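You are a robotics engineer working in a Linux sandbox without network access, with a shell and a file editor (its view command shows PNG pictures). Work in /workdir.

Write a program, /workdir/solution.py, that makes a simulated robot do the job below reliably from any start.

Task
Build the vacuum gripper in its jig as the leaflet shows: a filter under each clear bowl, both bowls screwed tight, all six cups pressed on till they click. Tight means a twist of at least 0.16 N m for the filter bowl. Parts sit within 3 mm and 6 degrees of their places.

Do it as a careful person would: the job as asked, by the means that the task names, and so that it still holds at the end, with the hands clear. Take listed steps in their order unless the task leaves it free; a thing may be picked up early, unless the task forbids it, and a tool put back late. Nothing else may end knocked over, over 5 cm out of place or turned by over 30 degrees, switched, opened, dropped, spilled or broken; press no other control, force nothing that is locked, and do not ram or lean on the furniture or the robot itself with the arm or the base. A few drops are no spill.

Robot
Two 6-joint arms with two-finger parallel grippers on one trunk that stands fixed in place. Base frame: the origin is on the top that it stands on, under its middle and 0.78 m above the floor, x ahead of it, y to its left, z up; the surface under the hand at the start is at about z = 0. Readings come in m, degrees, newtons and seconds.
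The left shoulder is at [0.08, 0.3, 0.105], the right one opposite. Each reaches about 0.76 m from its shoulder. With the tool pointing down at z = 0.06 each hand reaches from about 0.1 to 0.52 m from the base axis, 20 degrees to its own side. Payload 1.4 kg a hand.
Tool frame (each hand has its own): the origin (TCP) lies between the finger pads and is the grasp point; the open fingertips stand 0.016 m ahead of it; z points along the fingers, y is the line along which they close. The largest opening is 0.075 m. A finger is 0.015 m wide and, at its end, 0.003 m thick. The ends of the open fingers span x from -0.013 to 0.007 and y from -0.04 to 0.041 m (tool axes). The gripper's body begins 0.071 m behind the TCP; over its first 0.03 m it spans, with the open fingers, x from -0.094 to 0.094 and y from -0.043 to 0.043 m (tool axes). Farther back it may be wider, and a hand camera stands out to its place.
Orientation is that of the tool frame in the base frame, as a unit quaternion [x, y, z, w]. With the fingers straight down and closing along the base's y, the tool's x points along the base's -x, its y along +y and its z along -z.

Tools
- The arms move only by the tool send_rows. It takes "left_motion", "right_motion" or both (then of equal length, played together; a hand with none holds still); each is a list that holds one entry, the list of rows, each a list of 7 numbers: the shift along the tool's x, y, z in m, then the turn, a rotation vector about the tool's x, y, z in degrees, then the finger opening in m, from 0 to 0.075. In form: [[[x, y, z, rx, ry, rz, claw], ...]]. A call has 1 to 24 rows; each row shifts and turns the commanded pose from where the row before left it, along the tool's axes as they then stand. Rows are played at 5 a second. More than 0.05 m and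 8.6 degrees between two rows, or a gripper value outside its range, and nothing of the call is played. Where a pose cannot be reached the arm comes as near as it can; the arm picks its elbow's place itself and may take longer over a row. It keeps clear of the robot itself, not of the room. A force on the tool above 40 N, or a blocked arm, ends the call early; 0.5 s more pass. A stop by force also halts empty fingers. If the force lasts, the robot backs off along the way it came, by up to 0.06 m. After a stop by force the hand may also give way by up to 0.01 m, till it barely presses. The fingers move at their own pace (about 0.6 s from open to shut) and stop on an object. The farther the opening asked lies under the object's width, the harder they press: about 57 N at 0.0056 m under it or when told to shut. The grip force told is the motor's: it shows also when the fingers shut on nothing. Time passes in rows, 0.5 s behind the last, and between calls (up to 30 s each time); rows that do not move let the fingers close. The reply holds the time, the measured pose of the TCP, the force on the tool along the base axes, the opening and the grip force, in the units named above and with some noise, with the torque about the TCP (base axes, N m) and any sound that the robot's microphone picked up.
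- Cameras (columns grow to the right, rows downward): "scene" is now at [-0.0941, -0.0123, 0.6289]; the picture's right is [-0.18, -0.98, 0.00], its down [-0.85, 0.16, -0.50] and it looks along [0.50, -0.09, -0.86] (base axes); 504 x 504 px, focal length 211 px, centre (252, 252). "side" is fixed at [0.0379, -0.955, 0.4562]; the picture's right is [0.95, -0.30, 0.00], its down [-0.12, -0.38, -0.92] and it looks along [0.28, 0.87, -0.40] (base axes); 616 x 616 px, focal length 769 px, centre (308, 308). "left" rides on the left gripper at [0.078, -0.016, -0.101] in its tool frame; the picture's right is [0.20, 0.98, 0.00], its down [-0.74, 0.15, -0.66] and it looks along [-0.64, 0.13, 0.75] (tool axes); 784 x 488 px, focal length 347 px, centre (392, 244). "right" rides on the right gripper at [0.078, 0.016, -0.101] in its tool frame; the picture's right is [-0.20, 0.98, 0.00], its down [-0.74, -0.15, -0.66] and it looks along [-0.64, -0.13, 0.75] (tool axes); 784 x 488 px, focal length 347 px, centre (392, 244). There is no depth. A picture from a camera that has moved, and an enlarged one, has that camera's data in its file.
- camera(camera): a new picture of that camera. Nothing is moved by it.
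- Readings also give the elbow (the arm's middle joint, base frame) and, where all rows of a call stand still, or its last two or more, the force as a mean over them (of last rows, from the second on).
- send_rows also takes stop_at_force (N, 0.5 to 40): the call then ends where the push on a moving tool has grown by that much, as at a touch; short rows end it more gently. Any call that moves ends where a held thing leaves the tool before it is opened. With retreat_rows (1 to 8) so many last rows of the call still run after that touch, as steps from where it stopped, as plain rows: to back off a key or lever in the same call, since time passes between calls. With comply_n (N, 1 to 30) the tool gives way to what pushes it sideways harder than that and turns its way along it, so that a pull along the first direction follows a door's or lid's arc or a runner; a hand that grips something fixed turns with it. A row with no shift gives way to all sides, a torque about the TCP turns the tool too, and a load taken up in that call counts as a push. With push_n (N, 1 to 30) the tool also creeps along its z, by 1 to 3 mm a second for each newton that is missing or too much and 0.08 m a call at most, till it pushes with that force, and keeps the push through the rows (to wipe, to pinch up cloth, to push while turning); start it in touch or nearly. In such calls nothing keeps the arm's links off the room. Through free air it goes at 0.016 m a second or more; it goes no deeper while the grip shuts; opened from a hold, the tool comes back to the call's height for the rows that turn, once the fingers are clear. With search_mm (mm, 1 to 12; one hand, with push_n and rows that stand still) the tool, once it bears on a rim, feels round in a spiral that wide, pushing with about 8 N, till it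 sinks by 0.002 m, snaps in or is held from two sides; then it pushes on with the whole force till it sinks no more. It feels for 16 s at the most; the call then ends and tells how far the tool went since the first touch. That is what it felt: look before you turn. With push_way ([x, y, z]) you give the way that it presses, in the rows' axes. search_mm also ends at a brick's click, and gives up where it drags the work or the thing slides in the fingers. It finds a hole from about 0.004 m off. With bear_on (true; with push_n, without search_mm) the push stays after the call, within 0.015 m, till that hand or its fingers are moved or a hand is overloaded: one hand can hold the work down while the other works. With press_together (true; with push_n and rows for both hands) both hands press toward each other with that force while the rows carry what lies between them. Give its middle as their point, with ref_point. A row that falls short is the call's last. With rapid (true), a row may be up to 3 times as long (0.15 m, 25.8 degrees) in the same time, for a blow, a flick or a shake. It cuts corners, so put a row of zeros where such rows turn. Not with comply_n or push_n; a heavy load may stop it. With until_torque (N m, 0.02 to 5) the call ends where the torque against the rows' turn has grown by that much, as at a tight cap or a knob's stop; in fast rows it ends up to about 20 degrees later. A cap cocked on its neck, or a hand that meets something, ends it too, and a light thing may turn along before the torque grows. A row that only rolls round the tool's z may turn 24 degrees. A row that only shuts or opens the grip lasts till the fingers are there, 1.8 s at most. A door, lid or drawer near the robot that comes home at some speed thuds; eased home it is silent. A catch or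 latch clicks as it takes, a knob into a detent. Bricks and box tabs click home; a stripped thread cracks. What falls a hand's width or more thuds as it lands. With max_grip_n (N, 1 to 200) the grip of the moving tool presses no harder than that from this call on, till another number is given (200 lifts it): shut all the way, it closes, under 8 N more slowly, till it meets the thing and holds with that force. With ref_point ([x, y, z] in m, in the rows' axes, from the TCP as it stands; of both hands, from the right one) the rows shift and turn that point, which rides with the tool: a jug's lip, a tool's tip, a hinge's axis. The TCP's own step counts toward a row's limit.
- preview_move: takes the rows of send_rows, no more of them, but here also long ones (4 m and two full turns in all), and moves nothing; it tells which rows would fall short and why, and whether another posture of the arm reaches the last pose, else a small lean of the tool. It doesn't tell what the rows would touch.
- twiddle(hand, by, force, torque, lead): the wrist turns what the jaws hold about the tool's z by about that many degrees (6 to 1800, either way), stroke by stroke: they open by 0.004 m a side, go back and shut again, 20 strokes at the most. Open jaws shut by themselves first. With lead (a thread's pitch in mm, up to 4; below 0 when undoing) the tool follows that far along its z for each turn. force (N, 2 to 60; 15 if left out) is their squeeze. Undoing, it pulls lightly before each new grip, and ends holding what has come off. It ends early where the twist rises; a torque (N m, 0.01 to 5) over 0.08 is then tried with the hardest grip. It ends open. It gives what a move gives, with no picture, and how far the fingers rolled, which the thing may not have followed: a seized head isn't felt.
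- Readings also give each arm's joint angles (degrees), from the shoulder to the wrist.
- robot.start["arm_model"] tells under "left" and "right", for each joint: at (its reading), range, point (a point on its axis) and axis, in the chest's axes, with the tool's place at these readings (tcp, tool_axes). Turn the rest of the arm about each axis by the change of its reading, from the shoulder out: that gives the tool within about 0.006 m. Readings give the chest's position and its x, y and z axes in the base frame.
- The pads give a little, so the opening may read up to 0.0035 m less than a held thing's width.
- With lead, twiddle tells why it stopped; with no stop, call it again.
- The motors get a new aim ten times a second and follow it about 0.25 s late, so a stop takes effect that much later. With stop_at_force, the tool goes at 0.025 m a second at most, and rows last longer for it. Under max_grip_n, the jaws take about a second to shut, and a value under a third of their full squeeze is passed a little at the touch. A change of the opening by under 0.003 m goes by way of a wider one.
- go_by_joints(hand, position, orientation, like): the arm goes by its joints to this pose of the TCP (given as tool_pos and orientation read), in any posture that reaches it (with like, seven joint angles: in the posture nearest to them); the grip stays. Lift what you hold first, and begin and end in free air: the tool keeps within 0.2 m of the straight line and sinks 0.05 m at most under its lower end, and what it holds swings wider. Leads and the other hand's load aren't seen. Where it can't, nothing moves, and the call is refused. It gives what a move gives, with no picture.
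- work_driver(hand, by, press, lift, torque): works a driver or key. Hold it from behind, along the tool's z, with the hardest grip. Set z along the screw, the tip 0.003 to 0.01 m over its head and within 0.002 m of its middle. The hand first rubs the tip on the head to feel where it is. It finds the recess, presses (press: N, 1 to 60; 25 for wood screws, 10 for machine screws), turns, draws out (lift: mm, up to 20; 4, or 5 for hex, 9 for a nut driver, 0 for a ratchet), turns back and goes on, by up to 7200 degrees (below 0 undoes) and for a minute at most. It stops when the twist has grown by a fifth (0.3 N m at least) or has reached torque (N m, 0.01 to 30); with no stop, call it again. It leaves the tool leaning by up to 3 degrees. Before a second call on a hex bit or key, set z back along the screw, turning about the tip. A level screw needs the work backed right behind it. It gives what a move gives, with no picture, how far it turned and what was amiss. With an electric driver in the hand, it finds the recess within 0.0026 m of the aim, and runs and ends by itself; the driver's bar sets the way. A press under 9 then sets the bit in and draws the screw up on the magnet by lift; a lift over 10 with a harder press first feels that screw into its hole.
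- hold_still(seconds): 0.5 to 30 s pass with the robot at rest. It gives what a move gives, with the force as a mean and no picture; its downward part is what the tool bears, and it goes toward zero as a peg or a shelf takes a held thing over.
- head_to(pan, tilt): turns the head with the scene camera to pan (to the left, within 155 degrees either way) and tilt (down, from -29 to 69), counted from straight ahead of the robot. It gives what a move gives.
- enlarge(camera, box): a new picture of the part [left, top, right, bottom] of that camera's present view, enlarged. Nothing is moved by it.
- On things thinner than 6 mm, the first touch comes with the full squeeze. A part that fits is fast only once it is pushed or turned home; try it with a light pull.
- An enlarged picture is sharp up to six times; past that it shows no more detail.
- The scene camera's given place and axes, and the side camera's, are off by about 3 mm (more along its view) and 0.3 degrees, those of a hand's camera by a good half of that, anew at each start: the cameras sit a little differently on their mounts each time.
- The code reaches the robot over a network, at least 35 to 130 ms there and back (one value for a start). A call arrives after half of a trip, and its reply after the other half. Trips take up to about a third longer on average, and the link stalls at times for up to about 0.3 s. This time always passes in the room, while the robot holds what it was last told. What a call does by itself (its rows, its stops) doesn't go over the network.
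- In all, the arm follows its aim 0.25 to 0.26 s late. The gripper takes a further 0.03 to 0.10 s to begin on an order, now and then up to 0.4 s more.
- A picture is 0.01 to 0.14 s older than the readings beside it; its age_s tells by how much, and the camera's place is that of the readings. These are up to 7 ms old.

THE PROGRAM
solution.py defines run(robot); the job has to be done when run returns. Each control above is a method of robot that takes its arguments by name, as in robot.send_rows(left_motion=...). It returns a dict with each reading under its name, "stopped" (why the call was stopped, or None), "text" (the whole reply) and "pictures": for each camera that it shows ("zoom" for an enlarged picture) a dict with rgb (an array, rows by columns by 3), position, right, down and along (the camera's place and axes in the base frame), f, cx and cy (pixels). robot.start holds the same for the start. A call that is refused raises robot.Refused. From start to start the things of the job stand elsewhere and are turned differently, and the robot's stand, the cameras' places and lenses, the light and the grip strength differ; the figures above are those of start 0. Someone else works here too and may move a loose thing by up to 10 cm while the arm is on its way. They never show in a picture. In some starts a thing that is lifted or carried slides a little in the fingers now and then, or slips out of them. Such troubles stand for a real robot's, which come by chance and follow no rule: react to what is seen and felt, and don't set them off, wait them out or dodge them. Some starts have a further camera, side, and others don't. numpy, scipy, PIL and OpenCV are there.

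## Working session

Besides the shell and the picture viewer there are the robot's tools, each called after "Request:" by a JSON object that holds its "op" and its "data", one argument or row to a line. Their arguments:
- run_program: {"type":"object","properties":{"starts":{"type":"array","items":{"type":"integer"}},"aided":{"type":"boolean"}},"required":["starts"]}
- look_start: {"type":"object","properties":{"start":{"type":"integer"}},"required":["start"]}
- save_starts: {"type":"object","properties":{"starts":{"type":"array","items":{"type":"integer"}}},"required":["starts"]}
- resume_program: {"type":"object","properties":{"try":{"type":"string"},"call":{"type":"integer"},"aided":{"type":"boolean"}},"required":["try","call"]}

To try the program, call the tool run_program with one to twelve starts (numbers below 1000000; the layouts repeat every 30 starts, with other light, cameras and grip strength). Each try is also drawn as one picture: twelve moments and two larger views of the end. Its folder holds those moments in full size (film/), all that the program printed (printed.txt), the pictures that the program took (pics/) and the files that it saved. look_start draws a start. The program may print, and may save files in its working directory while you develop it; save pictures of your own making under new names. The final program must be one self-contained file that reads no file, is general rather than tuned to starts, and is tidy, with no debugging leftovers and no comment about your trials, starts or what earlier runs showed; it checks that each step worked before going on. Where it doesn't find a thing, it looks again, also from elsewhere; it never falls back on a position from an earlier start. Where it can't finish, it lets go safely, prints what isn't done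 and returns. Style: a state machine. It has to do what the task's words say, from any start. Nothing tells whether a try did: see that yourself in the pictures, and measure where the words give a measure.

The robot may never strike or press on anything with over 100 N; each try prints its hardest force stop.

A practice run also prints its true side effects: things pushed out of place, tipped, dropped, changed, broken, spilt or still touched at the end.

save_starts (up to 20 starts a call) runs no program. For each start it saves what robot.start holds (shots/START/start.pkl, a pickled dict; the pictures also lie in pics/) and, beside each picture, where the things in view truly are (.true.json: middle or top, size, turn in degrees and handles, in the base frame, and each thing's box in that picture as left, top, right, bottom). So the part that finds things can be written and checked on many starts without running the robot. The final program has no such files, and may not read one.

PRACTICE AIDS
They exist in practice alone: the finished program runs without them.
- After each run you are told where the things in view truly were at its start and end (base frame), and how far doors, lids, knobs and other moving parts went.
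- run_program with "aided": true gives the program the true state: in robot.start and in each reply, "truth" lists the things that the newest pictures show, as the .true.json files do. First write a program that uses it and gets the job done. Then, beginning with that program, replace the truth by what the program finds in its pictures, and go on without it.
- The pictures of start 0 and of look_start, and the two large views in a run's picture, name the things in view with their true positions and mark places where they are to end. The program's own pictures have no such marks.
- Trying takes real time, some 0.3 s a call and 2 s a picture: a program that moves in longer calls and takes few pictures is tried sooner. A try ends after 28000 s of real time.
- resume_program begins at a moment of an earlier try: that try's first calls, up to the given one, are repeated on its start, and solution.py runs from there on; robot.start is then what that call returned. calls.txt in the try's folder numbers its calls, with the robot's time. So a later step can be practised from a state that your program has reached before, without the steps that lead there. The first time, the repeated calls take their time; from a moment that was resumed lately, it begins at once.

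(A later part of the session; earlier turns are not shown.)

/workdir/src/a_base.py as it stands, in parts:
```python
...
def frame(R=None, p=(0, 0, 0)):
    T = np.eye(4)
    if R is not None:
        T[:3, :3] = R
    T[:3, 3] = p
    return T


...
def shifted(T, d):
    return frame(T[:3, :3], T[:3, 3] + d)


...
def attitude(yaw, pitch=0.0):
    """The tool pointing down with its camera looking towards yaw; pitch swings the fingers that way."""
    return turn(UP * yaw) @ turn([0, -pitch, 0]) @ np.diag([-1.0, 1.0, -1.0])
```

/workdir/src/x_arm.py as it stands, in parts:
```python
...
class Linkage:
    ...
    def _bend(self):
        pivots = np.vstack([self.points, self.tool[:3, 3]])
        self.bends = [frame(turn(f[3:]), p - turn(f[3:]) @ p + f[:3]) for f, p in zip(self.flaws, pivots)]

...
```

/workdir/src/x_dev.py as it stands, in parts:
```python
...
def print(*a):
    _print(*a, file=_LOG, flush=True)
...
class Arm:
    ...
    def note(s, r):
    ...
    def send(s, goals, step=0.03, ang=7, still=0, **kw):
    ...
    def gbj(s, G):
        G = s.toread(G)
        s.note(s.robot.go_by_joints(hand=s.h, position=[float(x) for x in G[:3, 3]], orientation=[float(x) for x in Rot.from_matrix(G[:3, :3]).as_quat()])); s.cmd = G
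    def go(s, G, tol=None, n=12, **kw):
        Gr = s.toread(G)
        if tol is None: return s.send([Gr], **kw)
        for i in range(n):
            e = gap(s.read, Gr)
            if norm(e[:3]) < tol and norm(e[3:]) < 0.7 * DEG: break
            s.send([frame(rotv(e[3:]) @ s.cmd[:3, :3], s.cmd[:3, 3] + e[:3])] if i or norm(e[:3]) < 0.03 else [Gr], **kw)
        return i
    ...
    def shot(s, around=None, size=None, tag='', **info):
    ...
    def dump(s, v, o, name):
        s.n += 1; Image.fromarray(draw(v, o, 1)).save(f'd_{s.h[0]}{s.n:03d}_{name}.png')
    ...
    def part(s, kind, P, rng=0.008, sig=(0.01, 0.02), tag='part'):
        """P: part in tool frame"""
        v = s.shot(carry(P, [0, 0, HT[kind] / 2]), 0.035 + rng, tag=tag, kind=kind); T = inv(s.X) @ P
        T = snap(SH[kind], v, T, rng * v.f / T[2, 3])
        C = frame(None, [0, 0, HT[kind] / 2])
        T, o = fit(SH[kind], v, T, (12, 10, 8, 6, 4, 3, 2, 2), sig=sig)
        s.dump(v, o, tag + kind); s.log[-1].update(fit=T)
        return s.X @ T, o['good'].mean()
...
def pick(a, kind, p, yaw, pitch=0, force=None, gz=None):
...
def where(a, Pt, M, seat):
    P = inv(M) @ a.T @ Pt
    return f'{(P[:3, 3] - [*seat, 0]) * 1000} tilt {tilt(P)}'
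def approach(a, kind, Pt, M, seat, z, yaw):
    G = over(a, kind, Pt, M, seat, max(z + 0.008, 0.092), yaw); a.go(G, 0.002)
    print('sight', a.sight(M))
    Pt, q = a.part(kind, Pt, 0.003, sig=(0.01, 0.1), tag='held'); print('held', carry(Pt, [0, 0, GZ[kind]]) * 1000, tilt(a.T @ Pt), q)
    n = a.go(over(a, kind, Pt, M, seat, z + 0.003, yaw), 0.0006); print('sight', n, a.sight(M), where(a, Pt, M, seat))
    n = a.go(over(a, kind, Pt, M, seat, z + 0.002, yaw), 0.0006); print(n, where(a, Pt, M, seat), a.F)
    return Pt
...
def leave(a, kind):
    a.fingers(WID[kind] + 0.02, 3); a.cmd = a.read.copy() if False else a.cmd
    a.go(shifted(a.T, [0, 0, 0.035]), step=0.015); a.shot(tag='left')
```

```bash
cd /workdir; cat src/vis0.py src/x_dev.py
```

```text
import cv2
class View:
    def __init__(self, pic):
        self.rgb = np.asarray(pic['rgb'])[:, :, :3]
        self.img = cv2.GaussianBlur(self.rgb.astype(np.float32), (0, 0), 0.7)
        axes = np.array([pic['right'], pic['down'], pic['along']], float).T
        self.T = pose(Rot.from_matrix(axes).as_matrix(), pic['position'])
        self.f = float(pic['f']); self.c = np.array([pic['cx'], pic['cy']], float) - 0.5
        self.size = np.array(self.rgb.shape[1::-1])
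    def px(self, C):
        return self.c + self.f * C[..., :2] / C[..., 2:]
def carry(T, P):
    return np.asarray(P) @ T[:3, :3].T + T[:3, 3]
def ring(x, y, z, r, n, phase=0.0):
    a = np.arange(n) * 2 * np.pi / n + phase
    return np.c_[x + r * np.cos(a), y + r * np.sin(a), np.full(n, z)]
class Piece:
    def __init__(self, x, y, z0, r0, z1, r1, stuff, n=36, phase=0.0):
        self.v = np.vstack([ring(x, y, z0, r0, n, phase), ring(x, y, z1, r1, n, phase)]) / 1000
        self.xy = np.array([x, y]) / 1000; self.z = (z0 / 1000, z1 / 1000); self.stuff = stuff
def outline(pieces, view, T, spacing=3.0):
    """T: object in the camera's frame."""
    eye = inv(T)[:3, 3]
    order = sorted(range(len(pieces)), key=lambda i: (-round(float(np.linalg.norm(pieces[i].xy - eye[:2])), 5), -max(pieces[i].z[0] - eye[2], eye[2] - pieces[i].z[1], 0)))
    label = np.full(view.size[::-1], 255, np.uint8)
    out = []
    for i in order:
        C = carry(T, pieces[i].v)
        if C[:, 2].min() < 0.02: continue
        uv = view.px(C)
        if (uv.max(0) < 0).any() or (uv.min(0) > view.size).any(): continue
        h = cv2.convexHull(uv.astype(np.float32), returnPoints=False)[:, 0]
        cv2.fillConvexPoly(label, np.round(uv[h] * 16).astype(np.int32), i, shift=4)
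        h2 = np.roll(h, -1); d = uv[h2] - uv[h]; ln = np.linalg.norm(d, axis=1) + 1e-9
        cum = np.r_[0, np.cumsum(ln)]
        s = np.arange(0.5 * spacing, cum[-1], spacing)
        k = np.searchsorted(cum, s) - 1
        t = ((s - cum[k]) / ln[k])[:, None]
        P = pieces[i].v[h[k]] * (1 - t) + pieces[i].v[h2[k]] * t
        n = np.c_[d[k, 1], -d[k, 0]] / ln[k, None]
        out.append((P, n, np.full(len(s), i), np.c_[h[k], h2[k], t]))
    if not out: return None
    P, n, idx, how = (np.concatenate(a) for a in zip(*out))
    uv = view.px(carry(T, P))
    ok = ((uv > 5) & (uv < view.size - 6)).all(1)
    P, n, idx, uv, how = P[ok], n[ok], idx[ok], uv[ok], how[ok]
    def at(q):
        q = np.round(q).astype(int); return label[q[:, 1], q[:, 0]]
    stuff = np.array([p.stuff for p in pieces] + [''] * (256 - len(pieces)))
    mine = stuff[idx]
    depth = np.full(256, -1); depth[order] = np.arange(len(order))
    ok = (stuff[at(uv - 1.2 * n)] == mine) & (stuff[at(uv + 1.8 * n)] != mine) & (stuff[at(uv + 3 * n)] != mine)
    ok &= (depth[at(uv + 1.8 * n)] < depth[idx])
    hue = np.array([s.split(':')[0] for s in stuff])
    kind = np.where(hue[at(uv + 2.5 * n)] == hue[idx], 'inner', hue[idx])
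    return dict(P=P[ok], n=n[ok], uv=uv[ok], idx=idx[ok], stuff=kind[ok], how=how[ok], label=label)
def tint(img, stuff):
    r, g, b = img[..., 0], img[..., 1], img[..., 2]
    if stuff == 'brass':
        return np.clip((g - b) / (g + b + 20) * 2.2 - 0.3, 0, 1) * np.clip((g / (r + 1) - 0.48) * 10, 0, 1)
    if stuff == 'blue':
        return np.clip((b - r) / (b + r + 20) * 3 - 0.3, 0, 1)
    if stuff == 'red':
        return np.clip((r - g) / (r + g + 20) * 6 - 0.7, 0, 1)
def edges(view, o, reach):
    s = np.arange(-reach - 3, reach + 3.01, 0.5)
    n = o['n']; t = np.c_[-n[:, 1], n[:, 0]]
    prof = 0
    for side in (-1, 0, 1):
        q = (o['uv'][:, None] + side * t[:, None] + s[None, :, None] * n[:, None]).astype(np.float32)
        prof = prof + cv2.remap(view.img, q[..., 0], q[..., 1], cv2.INTER_LINEAR, borderMode=cv2.BORDER_REPLICATE) / 3
    grad = np.linalg.norm(prof[:, 7:-5] - prof[:, 5:-7], axis=2)
    gate = np.ones_like(grad)
    for st in set(o['stuff']):
        m = o['stuff'] == st
        c = tint(prof[m], st)
        if c is not None: gate[m] = np.clip(c[:, 2:-10] - c[:, 10:-2], 0, 1)
    peak = np.zeros_like(grad, bool)
    peak[:, 1:-1] = (grad[:, 1:-1] >= grad[:, :-2]) & (grad[:, 1:-1] > grad[:, 2:])
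    s = s[6:-6]
    sc = peak * gate * grad / (grad + 10) * np.exp(-0.5 * (s / (reach * 1.2)) ** 2)
    k = np.clip(sc.argmax(1), 1, len(s) - 2); i = np.arange(len(k))
    a, b, c = grad[i, k - 1], grad[i, k], grad[i, k + 1]
    off = s[k] + 0.25 * np.clip((a - c) / np.minimum(a - 2 * b + c, -1e-6), -1, 1)
    return off, sc[i, k]
def fit(pieces, view, T, reaches=(10, 8, 6, 4, 3, 2, 2), sig=(0.02, 0.2), use=None):
    T0 = T.copy()
    for reach in reaches:
        o = outline(pieces, view, T)
        if o is None or len(o['P']) < 20: return T, None
        off, w = edges(view, o, reach)
        if use: w = w * np.isin(o['stuff'], use)
        w = w * (w > 0.12)
        goal = (o['uv'] * o['n']).sum(1) + off
        for it in range(4):
            C = carry(T, o['P']); uv = view.px(C)
            res = goal - (uv * o['n']).sum(1)
            g = view.f / C[:, 2:] * np.c_[o['n'], -(o['n'] * C[:, :2]).sum(1) / C[:, 2]] @ T[:3, :3]
            J = np.c_[g, np.cross(o['P'], g)]
            k = max(0.6, reach * 0.5 * 0.7 ** it)
            W = w / (1 + (res / k) ** 2)
            D = inv(T) @ T0; e0 = np.r_[D[:3, 3], vec(D[:3, :3])]
            Pr = np.diag(1 / np.repeat(sig, 3) ** 2) * k * k * 4
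            H = J.T @ (J * W[:, None]) + Pr
            d = np.linalg.solve(H, J.T @ (W * res) + Pr @ e0)
            T = T @ pose(rotv(d[3:]), d[:3])
    o.update(w=w, res=res, goal=goal, H=H, good=(w > 0) & (np.abs(res) < 1))
    return T, o
def draw(view, o, scale=2):
    im = cv2.resize(view.rgb, None, fx=scale, fy=scale, interpolation=cv2.INTER_CUBIC)
    if o is not None:
        for uv, g in zip(o['uv'], o.get('good', np.ones(len(o['uv']), bool))):
            q = np.round((uv + 0.5) * scale - 0.5).astype(int)
            im[q[1]:q[1] + 2, q[0]:q[0] + 2] = (0, 255, 0) if g else (255, 0, 255)
    return im
G0 = dict(px=40, py=110, sy=55, z0=35, z1=42, z2=66, z3=71, z4=77, z5=83, hr=9.2, hr2=9.2, tr=5.5, Ln=3.9, Lb=4.5, Lt=3.3, Sn=2.6, Sb=3.2, St=2.0, br=11, bz=43, sr=3.2, sz=60)
def manifold(g, ph=0.0):
    ps = []
    for sx in (-1, 1):
        for sy in (-1, 0, 1):
            x, y, k = sx * g['px'], sy * g['py'], 'L' if sy else 'S'
            ps += [Piece(x, y, g['z0'], g['hr'], g['z1'], g['hr'], 'brass', 6, ph), Piece(x, y, g['z1'], g['tr'], g['z2'], g['tr'], 'steel', 24),
                   Piece(x, y, g['z2'], g['hr2'], g['z3'], g['hr2'], 'brass', 6, ph), Piece(x, y, g['z3'], g[k + 'n'], g['z4'], g[k + 'n'], 'brass', 24),
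                   Piece(x, y, g['z4'], g[k + 'b'], g['z5'], g[k + 't'], 'brass', 24)]
    for sy in (-1, 1):
        ps += [Piece(0, sy * g['sy'], g['z0'], g['br'], g['bz'], g['br'], 'brass'), Piece(0, sy * g['sy'], g['bz'], g['sr'], g['sz'], g['sr'], 'brass', 24)]
    return ps
def seek(pieces, view, T, pivot, sig, stuff='brass', n=3000, rng=np.random.default_rng(0)):
    """Random search for the pose (object in camera) that lays the pieces of that stuff on its colour."""
    P = np.array([p.v.mean(0) for p in pieces if p.stuff == stuff])
    C = carry(T, P) - pivot
    small = cv2.resize(tint(view.img, stuff), None, fx=0.5, fy=0.5, interpolation=cv2.INTER_AREA)
    size = view.f * 0.007 / np.linalg.norm(C + pivot, axis=1).min() * 0.5
    sig = np.repeat(sig, 3)
    X = rng.normal(size=(n, 6))
    for k, blur in enumerate((1.3, 1.0, 0.7, 0.5, 0.4, 0.3)):
        m = cv2.GaussianBlur(small, (0, 0), blur * size)
        D = X * sig
        Q = np.einsum('nij,pj->npi', Rot.from_rotvec(D[:, 3:]).as_matrix(), C) + pivot + D[:, None, :3]
        Q[..., 2] = np.maximum(Q[..., 2], 0.01)
        uv = ((view.px(Q) + 0.5) * 0.5 - 0.5).astype(np.float32)
        sc = np.sqrt(cv2.remap(m, uv[..., 0], uv[..., 1], cv2.INTER_LINEAR) + 0.01).sum(1) - 0.03 * (X ** 2).sum(1)
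        top = X[np.argsort(-sc)[:n // 30]]
        X = np.repeat(top, 30, 0) + rng.normal(size=(n, 6)) * 0.35 * 0.65 ** k
        X[::30] = top
    d = top[0] * sig; R = rotv(d[3:])
    return pose(R, pivot - R @ pivot + d[:3]) @ T

def cup(g, c):
    return [Piece(0, 0, 0, g['rn'], g['zn'], g['rn'], c + ':0'), Piece(0, 0, g['zn'], g['rn2'], g['z1'] - g['t'], g['rf'], c + ':1'), Piece(0, 0, g['z1'] - g['t'], g['rf'], g['z1'] + g['t'], g['rf'], c + ':1'),
            Piece(0, 0, g['z1'] + g['t'], g['rf'], g['z2'], g['ri'], c + ':1'), Piece(0, 0, g['z2'], g['ri'], g['z3'] - g['t'], g['rf'], c + ':2'), Piece(0, 0, g['z3'] - g['t'], g['rf'], g['z3'] + g['t'], g['rf'], c + ':2'),
            Piece(0, 0, g['z3'] + g['t'], g['rf'], g['z4'], g['ri'], c + ':2'), Piece(0, 0, g['z4'], g['ri'], g['h'] - g['tl'], g['rl'], c + ':3'), Piece(0, 0, g['h'] - g['tl'], g['rl'], g['h'], g['rl'], c + ':4')]
def bowl(g):
    return [Piece(0, 0, 0, g['rc'], g['zc'], g['rc'], 'black'), Piece(0, 0, g['zc'], g['rb'], g['zb'], g['rb'], 'clear'), Piece(0, 0, g['zb'], g['rb'], g['h'], g['rt'], 'clear')]
def filt(g):
    return [Piece(0, 0, 0, g['r'], g['h'] - g['c'], g['r'], 'white:0'), Piece(0, 0, g['h'] - g['c'], g['r'], g['h'], g['r'] - g['c'], 'white:1'), Piece(0, 0, g['h'], g['rh'], g['h'] + 0.01, g['rh'], 'hole')]

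import pickle, os
from PIL import Image
np.set_printoptions(precision=2, suppress=True, linewidth=200)
_LOG = open('log.txt', 'a') if 'runs' in os.getcwd() else None
_print = print
def print(*a):
    _print(*a, file=_LOG, flush=True)
rotv, vec, pose, Rot = turn, turn_of, frame, Rotation
G2=dict(px=36,py=108,sy=54,z0=39.1,z1=45,z2=68,z3=73,z4=78,z5=83,hr=8.52,hr2=8.5,tr=5.4,Ln=3.7,Lb=4.2,Lt=2.95,Sn=2.4,Sb=3.0,St=1.7,br=11.25,bz=48.4,sr=3.4,sz=62)
SH = dict(L=cup({'rn': 9.04, 'zn': 11.3, 'rn2': 8.3, 'z1': 15.62, 'rf': 16.43, 't': 0.4, 'z2': 19.61, 'ri': 11.32, 'z3': 24.15, 'z4': 28.51, 'h': 34.0, 'tl': 0.6, 'rl': 17.82}, 'blue'),
 S=cup({'rn': 7.01, 'zn': 11.31, 'rn2': 7.7, 'z1': 15.7, 'rf': 11.51, 't': 0.4, 'z2': 20.22, 'ri': 8.71, 'z3': 24.36, 'z4': 27.97, 'h': 34.0, 'tl': 0.6, 'rl': 12.38}, 'red'),
 B=bowl({'rc': 16.29, 'zc': 11.4, 'rb': 15.44, 'zb': 40.84, 'h': 44.0, 'rt': 12.83}), F=filt({'r': 9.0, 'h': 28.0, 'c': 0.65, 'rh': 4.3}))
MAN = manifold(G2)
HT = dict(L=0.034, S=0.034, B=0.044, F=0.028)
def snap(ps, v, T, rng_px):
    o=outline(ps,v,T)
    img=v.img;gx=cv2.Sobel(img,-1,1,0);gy=cv2.Sobel(img,-1,0,1)
    S=np.arange(-rng_px,rng_px+1,max(1.5,rng_px/30));du=np.stack(np.meshgrid(S,S),-1).reshape(-1,1,2)
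    q=(o['uv'][None]+du).astype(np.float32)
    a=cv2.remap(gx,q[...,0],q[...,1],1);b=cv2.remap(gy,q[...,0],q[...,1],1)
    e=np.linalg.norm(a*o['n'][None,:,:1]+b*o['n'][None,:,1:],axis=2);e=e/(e+60)
    d=du[e.mean(1).argmax(),0];T=T.copy();T[:2,3]+=d*T[2,3]/v.f
    return T
class Arm:
    def __init__(s, robot, h, start=None):
        s.robot, s.h = robot, h
        st = start or robot.start
        s.k = Linkage(st['arm_model'][h], frame(None, [0, 0, 0.105]))
        s.note(st); s.cmd = s.read.copy(); s.grip = OPEN
        s.X = frame((inv(s.read) @ View(st['pictures'][h]).T)[:3, :3], [0.0776, 0.016 if h == 'right' else -0.016, -0.1008])
        s.local = np.eye(4); s.log = []; s.n = 0
    def note(s, r):
        h = s.h; s.r = r
        s.read = frame(Rot.from_quat(r[h + '_orientation']).as_matrix(), r[h + '_tool_pos'])
        q = np.array(r[h + '_joint angles'])[JOINTS] * DEG
        T, J = s.k.jacobian(q, False); w = np.array([1 / 0.00008] * 3 + [1 / 0.001] * 3)
        A = np.vstack([J * w[:, None], np.eye(6) / 0.0006])
        s.q = q + np.linalg.lstsq(A, np.r_[gap(T, s.read) * w, np.zeros(6)], rcond=None)[0]
        s.read = s.k.pose(s.q, False)
        s.F = np.array(r.get(h + '_mean force', r[h + '_wrist_force'])); s.Mo = np.array(r[h + '_moment']); s.w = r[h + '_gripper_width']; s.gf = r[h + '_gripper_force']
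    @property
    def T(s): return s.k.pose(s.q) @ s.local
    def toread(s, G):
        q = s.k.solve(G @ inv(s.local), s.q)
        if q is None: raise RuntimeError('unreachable')
        return s.k.pose(q, False)
    def send(s, goals, step=0.03, ang=7, still=0, **kw):
        rows = []
        for B in goals:
            A = s.cmd; d = B[:3, 3] - A[:3, 3]; w = vec(A[:3, :3].T @ B[:3, :3])
            n = int(max(1, np.ceil(norm(d) / step - 1e-6), np.ceil(norm(w) / DEG / ang - 1e-6))); R = A[:3, :3]
            for i in range(n):
                rows.append([float(x) for x in (*(R.T @ d / n), *(w / DEG / n), s.grip)]); R = R @ rotv(w / n)
            s.cmd = B.copy()
        rows += [[0, 0, 0, 0, 0, 0, float(s.grip)]] * still
        while rows:
            r = s.robot.send_rows(**{s.h + '_motion': [rows[:24]]}, **kw); rows = rows[24:]; s.note(r)
            extra = [l for l in r['text'].split('\n') if not l.startswith(('left_', 'right_', 'time_s', 'chest', 'head', 'right joints', 'left joints'))]
            if extra or r['stopped']: print('   !!', r['time_s'], r['stopped'], extra)
            if r['stopped']: s.cmd = s.read.copy(); break
    def gbj(s, G):
        G = s.toread(G)
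        s.note(s.robot.go_by_joints(hand=s.h, position=[float(x) for x in G[:3, 3]], orientation=[float(x) for x in Rot.from_matrix(G[:3, :3]).as_quat()])); s.cmd = G
    def go(s, G, tol=None, n=12, **kw):
        Gr = s.toread(G)
        if tol is None: return s.send([Gr], **kw)
        for i in range(n):
            e = gap(s.read, Gr)
            if norm(e[:3]) < tol and norm(e[3:]) < 0.7 * DEG: break
            s.send([frame(rotv(e[3:]) @ s.cmd[:3, :3], s.cmd[:3, 3] + e[:3])] if i or norm(e[:3]) < 0.03 else [Gr], **kw)
        return i
    def fingers(s, w, n=1, **kw):
        s.grip = w; s.send([], still=n, **kw)
    def shot(s, around=None, size=None, tag='', **info):
        if around is None: r = s.robot.camera(camera=s.h); box = None
        else:
            C = carry(inv(s.X), around); c = 346.7 * C[:2] / C[2] + [392, 244]; hh = max(41, 346.7 * size / C[2]); hw = hh * 784 / 488
            c = np.clip(c, [hw, hh], [784 - hw, 488 - hh]); box = [int(a) for a in (c[0] - hw, c[1] - hh, c[0] + hw, c[1] + hh)]
            r = s.robot.enlarge(camera=s.h, box=box)
        p = list(r['pictures'].values())[0]; v = View(p)
        s.log.append(dict(tag=tag, pic={**p, 'rgb': cv2.imencode('.png', p['rgb'])[1]}, q=s.q.copy(), w=s.w, T=s.T, **info))
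        return v
    def dump(s, v, o, name):
        s.n += 1; Image.fromarray(draw(v, o, 1)).save(f'd_{s.h[0]}{s.n:03d}_{name}.png')
    def sight(s, M, wide=False, learn=True):
        v = s.shot(tag='man'); T = inv(s.T @ s.X) @ M
        if wide: T = seek(MAN, v, T, carry(inv(s.X), np.zeros(3)), (0.007, 0.05))
        T, o = fit(MAN, v, T, use=['brass'])
        if o is None or o['good'].sum() < 80: print('no sight'); return
        seen = M @ inv(T) @ inv(s.X); e = gap(s.T, seen)
        s.log[-1].update(seen=seen, H=o['H'], good=o['good'].sum())
        if learn: s.k.learn(s.q, seen, np.diag([0.0005] * 3 + [0.0025] * 3) ** 2)
        s.local = inv(s.k.pose(s.q)) @ seen
        return e * np.r_[[1000] * 3, [1 / DEG] * 3], o['good'].sum()
    def part(s, kind, P, rng=0.008, sig=(0.01, 0.02), tag='part'):
        """P: part in tool frame"""
        v = s.shot(carry(P, [0, 0, HT[kind] / 2]), 0.035 + rng, tag=tag, kind=kind); T = inv(s.X) @ P
        T = snap(SH[kind], v, T, rng * v.f / T[2, 3])
        C = frame(None, [0, 0, HT[kind] / 2])
        T, o = fit(SH[kind], v, T, (12, 10, 8, 6, 4, 3, 2, 2), sig=sig)
        s.dump(v, o, tag + kind); s.log[-1].update(fit=T)
        return s.X @ T, o['good'].mean()
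def tilt(P): return (P[:2, 2] / DEG).round(1)

def things(r):
    tr = r['truth']; return tr['things'] if isinstance(tr, dict) else tr
NAME = dict(L='large bellows cup', S='small bellows cup', B='filter bowl', F='filter')
WID = dict(L=0.0357, S=0.0248, B=0.0309, F=0.018)
GZ = dict(L=0.028, S=0.028, B=0.031, F=0.024)
def calibrate(a, M):
    sg = 1 if a.h == 'left' else -1
    for dx, dy, z, yaw, pit in ((-0.05, 0.1, 0.15, 35, 15), (-0.12, 0.05, 0.14, 10, 10), (0, 0.15, 0.13, 85, 5), (-0.03, 0.04, 0.125, 50, 10)):
        a.local = np.eye(4); a.gbj(frame(attitude(-sg * yaw * DEG, pit * DEG), M[:3, 3] + [dx, sg * dy, z])); print('cal', a.sight(M, True))
def pick(a, kind, p, yaw, pitch=0, force=None, gz=None):
    a.local = np.eye(4)
    P = frame(None, p); R = attitude(yaw * DEG, pitch * DEG); gz = gz or GZ[kind]
    G = frame(R, P[:3, 3] + [0, 0, gz] + R[:, 0] * 0.003)
    a.grip = min(OPEN, WID[kind] + 0.03)
    a.go(shifted(G, [0, 0, 0.1])); a.go(shifted(G, [0, 0, 0.032]), 0.002)
    Pt, q = a.part(kind, inv(a.T) @ P); P2 = a.T @ Pt
    print('seen', kind, (P2[:3, 3] - P[:3, 3]) * 1000, tilt(P2), q)
    G = shifted(G, P2[:3, 3] - P[:3, 3]); P = frame(None, P2[:3, 3])
    a.go(shifted(G, [0, 0, 0.012]), 0.001); n = a.go(G, 0.0007)
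    Pt, q = a.part(kind, inv(a.T) @ P, 0.003); P2 = a.T @ Pt
    print('pre', n, (P2[:3, 3] - P[:3, 3]) * 1000, tilt(P2), q, 'in tool', carry(Pt, [0, 0, gz]) * 1000)
    a.fingers(0.0, 3, **({'max_grip_n': force} if force else {})); a.fingers(0.0, 3)
    print('grip', a.w, a.gf, a.F)
    a.go(shifted(G, [0, 0, 0.02]), step=0.01)
    Pt, q = a.part(kind, Pt, 0.003, sig=(0.01, 0.1), tag='held'); print('held', carry(Pt, [0, 0, gz]) * 1000, tilt(a.T @ Pt), q)
    a.go(shifted(G, [0, 0, 0.1]))
    return Pt
def over(a, kind, Pt, M, seat, z, yaw):
    """hand pose that holds the part upright over the seat"""
    R = swing(attitude(yaw * DEG) @ Pt[:3, 2], UP) @ attitude(yaw * DEG)
    return frame(R, carry(M, [*seat, z]) - R @ Pt[:3, 3])
def where(a, Pt, M, seat):
    P = inv(M) @ a.T @ Pt
    return f'{(P[:3, 3] - [*seat, 0]) * 1000} tilt {tilt(P)}'
def approach(a, kind, Pt, M, seat, z, yaw):
    G = over(a, kind, Pt, M, seat, max(z + 0.008, 0.092), yaw); a.go(G, 0.002)
    print('sight', a.sight(M))
    Pt, q = a.part(kind, Pt, 0.003, sig=(0.01, 0.1), tag='held'); print('held', carry(Pt, [0, 0, GZ[kind]]) * 1000, tilt(a.T @ Pt), q)
    n = a.go(over(a, kind, Pt, M, seat, z + 0.003, yaw), 0.0006); print('sight', n, a.sight(M), where(a, Pt, M, seat))
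    n = a.go(over(a, kind, Pt, M, seat, z + 0.002, yaw), 0.0006); print(n, where(a, Pt, M, seat), a.F)
    return Pt
def sink(a, Pt, M, seat, n, step=0.0015, fmax=25):
    F0 = a.F.copy()
    for i in range(n):
        P = inv(M) @ a.T @ Pt; e = np.array([*seat, 0]) - P[:3, 3]; e[2] = -step; e[:2] *= 0.6
        a.send([shifted(a.cmd, e)], still=2); print(f'  {a.r["time_s"]}', where(a, Pt, M, seat), 'F', a.F, 'lag', (a.cmd[:3, 3] - a.read[:3, 3]) * 1000, a.w)
        if a.F[2] - F0[2] > fmax: break
def leave(a, kind):
    a.fingers(WID[kind] + 0.02, 3); a.cmd = a.read.copy() if False else a.cmd
    a.go(shifted(a.T, [0, 0, 0.035]), step=0.015); a.shot(tag='left')
```

```bash
cd /workdir; cat src/e4.py; cat dev1.py; cat mont.py
```

```text
def run(robot):
    M = frame(None, [0.32, -0.07, 0]); a = Arm(robot, 'right')
    try:
        calibrate(a, M)
        seat = (0, -0.054)
        Pt = pick(a, 'F', [0.311, -0.242, 0.009], 10)
        Pt = approach(a, 'F', Pt, M, seat, 0.062, 35); sink(a, Pt, M, seat, 18, fmax=15)
        print(a.part('F', Pt, 0.003, sig=(0.01, 0.1), tag='seated')[0][:3, 3] * 1000, Pt[:3, 3] * 1000); leave(a, 'F'); a.go(frame(attitude(0.5, 0.2), [0.3, -0.2, 0.14]))
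        for kind, p, seat in (('S', [0.317, -0.372, 0.009], (-0.036, 0)), ('L', [0.398, -0.447, 0.009], (-0.036, -0.108))):
            Pt = pick(a, kind, p, -15)
            a.go(frame(attitude(0.5, 0.1), [0.28, -0.2, 0.145]))
            Pt = approach(a, kind, Pt, M, seat, 0.083, 45); sink(a, Pt, M, seat, 24, fmax=28)
            print(a.part(kind, Pt, 0.006, sig=(0.01, 0.1), tag='seated')[0][:3, 3] * 1000, Pt[:3, 3] * 1000); leave(a, kind); a.go(frame(attitude(0.5, 0.2), [0.28, -0.2, 0.15]))
    finally:
        pickle.dump(dict(log=a.log, X=a.X, flaws=a.k.flaws, doubt=a.k.doubt), open('log.pkl', 'wb'))
for f in ('a_base','vis0','x_arm','x_dev'): exec(open(f'/workdir/src/{f}.py').read())
from mont import mont
_s=open('/workdir/dev0.py').read();exec(_s[_s.index('def bundle'):])
def dec(p): return {**p,'rgb':cv2.imdecode(p['rgb'],-1)}
import sys,numpy as np
from PIL import Image
def mont(ims,cols,out='v/a.png',scale=1.0):
    ims=[Image.fromarray(i) if isinstance(i,np.ndarray) else (Image.open(i).convert('RGB') if isinstance(i,str) else i) for i in ims]
    if scale!=1: ims=[i.resize((int(i.width*scale),int(i.height*scale)),Image.LANCZOS) for i in ims]
    w=max(i.width for i in ims);h=max(i.height for i in ims)
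    W=Image.new('RGB',(w*min(cols,len(ims)),h*((len(ims)+cols-1)//cols)))
    for k,i in enumerate(ims): W.paste(i,(w*(k%cols),h*(k//cols)))
    W.save(out)
if __name__=='__main__':
    mont(sys.argv[3:],int(sys.argv[1]),scale=float(sys.argv[2]))
```

```bash
cd /workdir; cat dev0.py; ls runs; ls runs/007_start28 | head -80; python -c "
import json;print(json.dumps(json.load(open('shots/28/pics/000_scene.true.json')))[:3000])"
```

```text
for f in ('kin0','mov0','vis0'): exec(open(f'/workdir/src/{f}.py').read())
from mont import mont
def bundle(make,g,free,items,reaches,use=None,verbose=True):
    """items: list of dict(v=view,T=obj in cam,sig=(pos,rot), scale)"""
    g=dict(g)
    for it in items: it.setdefault('T0',it['T'].copy())
    for reach in reaches:
        ps=make(g);n=len(free);N=n+6*len(items);H=np.zeros((N,N));b=np.zeros(N)
        alt=[]
        for k in free:
            g2=dict(g);g2[k]+=0.01;alt.append(make(g2))
        tot=0;good=0;rr=[]
        for m,it in enumerate(items):
            v,T=it['v'],it['T'];o=outline(ps,v,T)
            off,w=edges(v,o,reach*it.get('scale',1))
            if use: w=w*np.isin(o['stuff'],use)
            w=w*(w>0.12)
            C=carry(T,o['P'])
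            gg=v.f/C[:,2:]*np.c_[o['n'],-(o['n']*C[:,:2]).sum(1)/C[:,2]]@T[:3,:3]
            J=np.zeros((len(C),N));J[:,n+6*m:n+6*m+6]=np.c_[gg,np.cross(o['P'],gg)]
            a,bb,t=o['how'][:,0].astype(int),o['how'][:,1].astype(int),o['how'][:,2:]
            base=np.cumsum([0]+[len(p.v) for p in ps])[o['idx']]
            for j,p2 in enumerate(alt):
                V=np.vstack([p.v for p in p2]);P2=V[base+a]*(1-t)+V[base+bb]*t
                J[:,j]=((P2-o['P'])*gg).sum(1)/0.01
            k=max(0.6,reach*0.4*it.get('scale',1));W=w/(1+(off/k)**2)/k**2
            H+=J.T@(J*W[:,None]);b+=J.T@(W*off)
            D=inv(T)@it['T0'];e0=np.r_[D[:3,3],vec(D[:3,:3])];sg=it['sig'];sg=np.repeat(sg,3) if len(sg)==2 else np.array(sg);Pr=np.diag(1/sg**2)*4
            sl=slice(n+6*m,n+6*m+6);H[sl,sl]+=Pr;b[sl]+=Pr@e0
            o['good']=(w>0)&(np.abs(off)<1);it['o']=o;rr.append(off[w>0])
        H[:n,:n]+=np.eye(n)*1.0
        d=np.linalg.solve(H,b)
        for j,k in enumerate(free): g[k]+=d[j]
        for m,it in enumerate(items):
            x=d[n+6*m:n+6*m+6];it['T']=it['T']@pose(rotv(x[3:]),x[:3])
    if verbose: print('mad',[round(float(np.median(np.abs(r))),2) for r in rr]);print({k:round(float(g[k]),2) for k in g})
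    return g
G1=dict(px=36.65,py=110,sy=55,z0=38.5,z1=44.3,z2=67.7,z3=72.8,z4=78,z5=83,hr=8.68,hr2=8.66,tr=5.5,Ln=3.5,Lb=4.2,Lt=3,Sn=2.3,Sb=2.9,St=1.8,br=11.47,bz=47.8,sr=3.45,sz=62)
import json,glob
def truth(s):
    T={}
    for f in glob.glob(f'/workdir/shots/{s%30}/pics/*.true.json'):
        for t in json.load(open(f))['things']: T[(t['name'],tuple(t['centre']))]=t
    return list(T.values())
def man_at(s):
    c=[t for t in truth(s) if t['name']=='gripper leaflet'][0]['centre']
    return np.array([0.265 if c[0]<0.52 else 0.315,round((c[1]-0.205+0.02)/0.05)*0.05-0.02,0])
def upsample(pic,k):
    p=dict(pic);p['rgb']=cv2.resize(pic['rgb'],None,fx=k,fy=k,interpolation=cv2.INTER_CUBIC)
    for a in('f','cx','cy'): p[a]=pic[a]*k
    return p
G2=dict(px=36,py=108,sy=54,z0=39.1,z1=45,z2=68,z3=73,z4=78,z5=83,hr=8.52,hr2=8.5,tr=5.4,Ln=3.7,Lb=4.2,Lt=2.95,Sn=2.4,Sb=3.0,St=1.7,br=11.25,bz=48.4,sr=3.4,sz=62)
003_start3
004_start3
005_start9
006_start15
006_start21
006_start4
007_start28
calls.txt
d_r001_partF.png
d_r002_partF.png
d_r003_heldF.png
d_r004_heldF.png
d_r005_seatedF.png
d_r006_partS.png
d_r007_partS.png
d_r008_heldS.png
d_r009_heldS.png
d_r010_seatedS.png
d_r011_partL.png
d_r012_partL.png
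d_r013_heldL.png
film
film.png
log.pkl
log.txt
pics
printed.txt
solution.py
{"time_s": 0.0, "things": [{"name": "filter", "centre": [0.266, 0.095, 0.023], "size": [0.018, 0.017, 0.028], "yaw": -59.0, "tilt": 0, "foot_top_z": [0.009, 0.037], "box": [221, 271, 227, 279]}, {"name": "filter", "centre": [0.311, -0.242, 0.023], "size": [0.018, 0.017, 0.028], "yaw": -128.0, "tilt": 0, "foot_top_z": [0.009, 0.037], "box": [310, 260, 317, 268]}, {"name": "filter bowl", "centre": [0.239, 0.275, 0.031], "size": [0.032, 0.032, 0.044], "yaw": 147.0, "tilt": 0, "foot_top_z": [0.009, 0.053], "box": [165, 275, 178, 289]}, {"name": "filter bowl", "centre": [0.42, -0.338, 0.031], "size": [0.032, 0.032, 0.044], "yaw": -121.0, "tilt": 0, "foot_top_z": [0.009, 0.053], "box": [326, 234, 338, 247]}, {"name": "large bellows cup", "centre": [0.375, 0.275, 0.026], "size": [0.036, 0.036, 0.034], "yaw": -90.0, "tilt": 0, "foot_top_z": [0.009, 0.043], "box": [174, 245, 185, 256]}, {"name": "small bellows cup", "centre": [0.243, 0.222, 0.026], "size": [0.025, 0.025, 0.034], "yaw": 176.0, "tilt": 0, "foot_top_z": [0.009, 0.043], "box": [183, 276, 191, 285]}, {"name": "large bellows cup", "centre": [0.375, 0.195, 0.026], "size": [0.036, 0.036, 0.034], "yaw": -90.0, "tilt": 0, "foot_top_z": [0.009, 0.043], "box": [195, 245, 205, 256]}, {"name": "large bellows cup", "centre": [0.295, 0.275, 0.026], "size": [0.036, 0.036, 0.034], "yaw": -90.0, "tilt": 0, "foot_top_z": [0.009, 0.043], "box": [169, 262, 180, 273]}, {"name": "small bellows cup", "centre": [0.317, -0.372, 0.026], "size": [0.025, 0.025, 0.034], "yaw": -33.0, "tilt": 0, "foot_top_z": [0.009, 0.043], "box": [344, 257, 353, 266]}, {"name": "large bellows cup", "centre": [0.398, -0.447, 0.026], "size": [0.036, 0.036, 0.034], "yaw": -173.0, "tilt":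 0, "foot_top_z": [0.009, 0.043], "box": [356, 239, 364, 249]}, {"name": "gripper leaflet", "centre": [0.55, 0.135, 0.133], "size": [0.42, 0.193, 0.265], "yaw": -90.0, "tilt": 0, "foot_top_z": [0.0, 0.265], "box": [165, 162, 269, 240]}, {"name": "letter m", "centre": [0.561, -0.138, 0.03], "size": [0.063, 0.04, 0.06], "yaw": -98.0, "tilt": 0, "foot_top_z": [0.0, 0.06], "box": [272, 208, 288, 225]}, {"name": "letter r", "centre": [0.641, -0.354, 0.072], "size": [0.057, 0.04, 0.06], "yaw": -101.0, "tilt": 0, "foot_top_z": [0.042, 0.102], "box": [321, 189, 329, 196]}, {"name": "gripper manifold", "centre": [0.324, -0.07, 0.046], "size": [0.26, 0.128, 0.073], "yaw": -90.0, "tilt": 0, "foot_top_z": [0.01, 0.083], "box": [233, 245, 306, 277]}, {"name": "gripper kit board", "centre": [0.315, -0.07, 0.016], "size": [0.8, 0.26, 0.032], "yaw": -90.0, "tilt": 0, "foot_top_z": [0.0, 0.032], "box": [155, 239, 385, 300]}, {"name": "capital letter s", "centre": [0.692, -0.368, 0.072], "size": [0.053, 0.04, 0.06], "yaw": -105.0, "tilt": 0, "foot_top_z": [0.042, 0.102], "box": [322, 183, 333, 190]}]}
```

View /workdir/start0/pics/000_side.png

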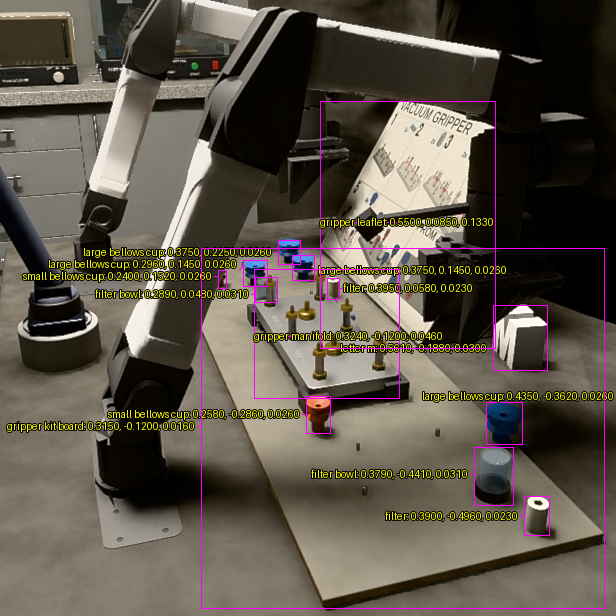

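```bash
cd /workdir; tail -22 runs/007_start28/calls.txt | cut -c1-200; tail -30 runs/007_start28/log.txt | cut -c1-220
```

```text
133 127.7 s send_rows
134 128.4 s send_rows
135 129.2 s send_rows
136 130.0 s send_rows
137 130.8 s send_rows
138 131.5 s send_rows
139 132.3 s send_rows
140 133.1 s send_rows
141 133.9 s send_rows
142 134.6 s send_rows
143 135.4 s send_rows
144 136.3 s send_rows
145 137.1 s send_rows
146 137.8 s send_rows
147 138.6 s send_rows
148 139.4 s send_rows
149 140.2 s send_rows
150 140.2 s enlarge
151 141.9 s send_rows
152 143.1 s send_rows
153 144.4 s send_rows
154 144.5 s enlarge
  90.1 [ 0.64  0.19 84.61] tilt [-0.4 -0.1] F [2.56 2.77 1.36] lag [-0.12 -0.2   1.83] 0.0226
  91.2 [ 0.04 -0.06 83.29] tilt [-0.3 -0.1] F [1.67 1.77 0.89] lag [ 0.08 -0.07  1.64] 0.0226
  92.4 [ 0.42  0.2  81.93] tilt [-0.4 -0.1] F [1.77 1.94 1.4 ] lag [-0.28 -0.28  1.51] 0.0226
  93.6 [ 0.81  0.5  80.98] tilt [-0.6 -0.4] F [1.98 1.98 1.24] lag [-0.82 -0.6   0.97] 0.0226
  94.8 [ 0.69  0.59 78.8 ] tilt [-0.7 -0.4] F [1.92 2.7  1.13] lag [-1.14 -0.97  1.66] 0.0226
  96.0 [ 0.82  0.88 77.97] tilt [-0.8 -0.6] F [2.76 2.84 1.44] lag [-1.64 -1.54  0.99] 0.0226
  97.1 [ 0.96  1.23 76.17] tilt [-0.9 -0.8] F [2.37 2.58 1.45] lag [-2.22 -2.34  1.31] 0.0226
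  98.3 [ 0.69  1.14 75.34] tilt [-1.  -0.9] F [2.49 2.56 1.11] lag [-2.47 -2.95  0.65] 0.0226
  99.5 [ 0.73  0.98 73.08] tilt [-1. -1.] F [2.02 2.62 1.54] lag [-2.89 -3.47  1.41] 0.0226
  100.7 [ 0.96  0.78 73.08] tilt [-1.2 -1.1] F [2.47 2.87 2.4 ] lag [-3.49 -3.78 -0.08] 0.0226
  101.8 [ 0.77  0.94 73.01] tilt [-1.4 -1.3] F [2.26 2.79 2.3 ] lag [-3.8  -4.33 -1.49] 0.0226
  103.0 [ 0.62  0.99 72.69] tilt [-1.7 -1.7] F [2.36 3.32 2.82] lag [-3.96 -4.79 -2.64] 0.0226
   !! 104.2 None ['heard: snap']
  104.2 [ 0.87  1.41 71.96] tilt [-1.8 -1.8] F [2.84 3.47 4.21] lag [-4.55 -5.77 -3.4 ] 0.0226
  105.4 [ 1.03  1.62 71.86] tilt [-2.1 -2.1] F [3.51 3.78 5.21] lag [-5.12 -6.7  -4.79] 0.0226
  106.7 [ 1.27  1.65 71.9 ] tilt [-2.3 -2.3] F [3.22 3.44 5.63] lag [-5.88 -7.61 -6.3 ] 0.0226
  107.9 [ 1.41  1.47 71.82] tilt [-2.6 -2.7] F [3.29 4.19 5.95] lag [-6.64 -8.26 -7.68] 0.0226
  109.1 [ 1.49  1.67 71.73] tilt [-3. -3.] F [3.17 4.04 7.08] lag [-7.42 -9.17 -9.06] 0.0226
  110.2 [ 1.51  1.95 71.78] tilt [-3.2 -3.2] F [2.52 3.51 7.41] lag [ -8.25 -10.36 -10.59] 0.0226
  111.4 [ 1.85  1.85 71.72] tilt [-3.7 -3.7] F [3.06 3.81 8.52] lag [ -9.3  -11.23 -11.97] 0.0226
  112.6 [ 1.95  1.77 71.64] tilt [-4. -4.] F [2.99 3.78 8.88] lag [-10.39 -12.15 -13.36] 0.0226
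  113.8 [ 2.12  2.02 71.63] tilt [-4.3 -4.4] F [2.72 3.52 9.9 ] lag [-11.58 -13.3  -14.81] 0.0226
  114.9 [ 2.2   2.12 71.54] tilt [-4.7 -4.8] F [ 3.19  4.37 10.89] lag [-12.75 -14.41 -16.16] 0.0226
  116.1 [ 2.15  2.26 71.58] tilt [-5.1 -5.2] F [ 3.11  4.08 11.76] lag [-13.87 -15.66 -17.65] 0.0226
  117.3 [ 2.15  2.42 71.54] tilt [-5.4 -5.5] F [ 2.51  3.44 11.53] lag [-15.05 -17.07 -19.07] 0.0226
[-0.68 -0.76 28.39] [-3.01 -0.87 28.07]
seen L [ 4.69 -4.53  0.91] [-0.2  0.8] 0.7081260364842454
pre 6 [-0.22  1.36 -0.46] [1.4 0.1] 0.6694915254237288 in tool [-3.63  1.41  0.18]
grip 0.0335 51.1 [-1.85  0.88 -0.04]
held [-3.74 -0.33  0.24] [ 2.  -0.6] 0.6398305084745762
```

```bash
cd /workdir; cat > src/e5.py <<'E'
def sink(a, Pt, M, seat, n, step=0.0015, fmax=25):
    F0 = a.F.copy()
    for i in range(n):
        a.send([shifted(a.cmd, [0, 0, -step])], still=2); print(f'  {a.r["time_s"]}', where(a, Pt, M, seat), 'F', a.F, a.Mo, 'lag', (a.cmd[:3, 3] - a.read[:3, 3]) * 1000, a.w)
        if a.F[2] - F0[2] > fmax or 'snap' in a.r['text']: break
def run(robot):
    M = frame(None, [0.315, -0.07, 0]); a = Arm(robot, 'right', pickle.load(open('/workdir/shots/28/start.pkl', 'rb')))
    d = pickle.load(open('/workdir/runs/007_start28/log.pkl', 'rb'))
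    a.k.flaws = d['flaws']; a.k.doubt = d['doubt']; a.k._bend(); a.X = d['X']
    M = frame(None, [0.32, -0.07, 0])
    a.note(robot.hold_still(seconds=0.5)); a.cmd = a.read.copy(); a.grip = 0
    try:
        Pt = a.X @ d['log'][-1]['fit']
        a.go(shifted(a.T, [0, 0, 0.03])); a.gbj(frame(attitude(0.3, 0.2), [0.33, -0.3, 0.145]))
        kind, seat = 'L', (-0.036, -0.108)
        Pt = approach(a, kind, Pt, M, seat, 0.083, 45); sink(a, Pt, M, seat, 24, step=0.002, fmax=28)
        print(a.part(kind, Pt, 0.006, sig=(0.01, 0.1), tag='seated')[0][:3, 3] * 1000, Pt[:3, 3] * 1000)
        for i in range(8):
            a.send([shifted(a.cmd, [0, 0, 0.003])], still=2); print(f' up {a.r["time_s"]}', where(a, Pt, M, seat), 'F', a.F, 'lag', (a.cmd[:3, 3] - a.read[:3, 3]) * 1000, a.w)
            if (a.cmd[2, 3] - a.read[2, 3]) > 0.006: break
        a.send([shifted(a.cmd, [0, 0, -0.005])], still=2)
        leave(a, kind); a.go(frame(attitude(0.5, 0.2), [0.28, -0.2, 0.15]))
        a.go(frame(attitude(0., 0.2), [0.38, -0.33, 0.14]))
        Pt = pick(a, 'B', [0.425, -0.338, 0.009], 0)
        a.go(frame(attitude(0.5, 0.1), [0.3, -0.2, 0.145]))
        seat = (0, -0.054)
        Pt = approach(a, 'B', Pt, M, seat, 0.078, 60); a.Pt = Pt
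        sink(a, Pt, M, seat, 22, step=0.002, fmax=4)
        a.shot(tag='on')
    finally:
        pickle.dump(dict(log=a.log, X=a.X, flaws=a.k.flaws, doubt=a.k.doubt, cmd=a.cmd, local=a.local, Pt=Pt), open('log.pkl', 'wb'))
E
sed -i 's/a.go(shifted(G, \[0, 0, 0.1\]))/a.go(shifted(G, [0, 0, 0.05]))/g' src/x_dev.py
cat src/a_base.py src/vis0.py src/x_arm.py src/x_dev.py src/e5.py > solution.py
```

```text
(no output)
```

Request:
{"op": "resume_program", "data": {
  "try": "007_start28",
  "call": 154
}}

```text
start 28: the program ran to its end; ended at 255 s after 122 calls; force stops 0; side effects: vac bowl is still touched; picture: runs/008_start28/film.png
truly, at the start (base frame, m): filter middle [0.266, 0.095, 0.023], turned -59.0 degrees; filter middle [0.311, -0.242, 0.023], turned -128.0 degrees; filter bowl middle [0.239, 0.275, 0.031], turned 147.0 degrees; filter bowl middle [0.42, -0.338, 0.031], turned -121.0 degrees; large bellows cup middle [0.375, 0.275, 0.026], turned -90.0 degrees; small bellows cup middle [0.243, 0.222, 0.026], turned 176.0 degrees; large bellows cup middle [0.375, 0.195, 0.026], turned -90.0 degrees; large bellows cup middle [0.295, 0.275, 0.026], turned -90.0 degrees; small bellows cup middle [0.317, -0.372, 0.026], turned -33.0 degrees; large bellows cup middle [0.398, -0.447, 0.026], turned -173.0 degrees; gripper leaflet middle [0.55, 0.135, 0.133], turned -90.0 degrees; letter m middle [0.561, -0.138, 0.03], turned -98.0 degrees; letter r middle [0.641, -0.354, 0.072], turned -101.0 degrees; gripper manifold middle [0.324, -0.07, 0.046], turned -90.0 degrees; gripper kit board middle [0.315, -0.07, 0.016], turned -90.0 degrees; capital letter s middle [0.692, -0.368, 0.072], turned -105.0 degrees
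truly, at the end (base frame, m): filter middle [0.266, 0.095, 0.023], turned -59.0 degrees; filter middle [0.315, -0.124, 0.063], turned -105.0 degrees; filter bowl middle [0.239, 0.275, 0.031], turned 147.0 degrees; filter bowl middle [0.318, -0.123, 0.071], turned -61.0 degrees; large bellows cup middle [0.375, 0.275, 0.026], turned -90.0 degrees; small bellows cup middle [0.243, 0.222, 0.026], turned 177.0 degrees; large bellows cup middle [0.375, 0.195, 0.026], turned -90.0 degrees; large bellows cup middle [0.295, 0.275, 0.026], turned -90.0 degrees; small bellows cup middle [0.279, -0.07, 0.09], turned 28.0 degrees; large bellows cup middle [0.279, -0.178, 0.09], turned -113.0 degrees; gripper manifold middle [0.324, -0.07, 0.046], turned -90.0 degrees; gripper kit board middle [0.315, -0.07, 0.016], turned -90.0 degrees; gripper leaflet middle [0.55, 0.135, 0.133], turned -90.0 degrees; letter m middle [0.561, -0.138, 0.03], turned -98.0 degrees; capital letter s middle [0.692, -0.368, 0.072], turned -105.0 degrees
```

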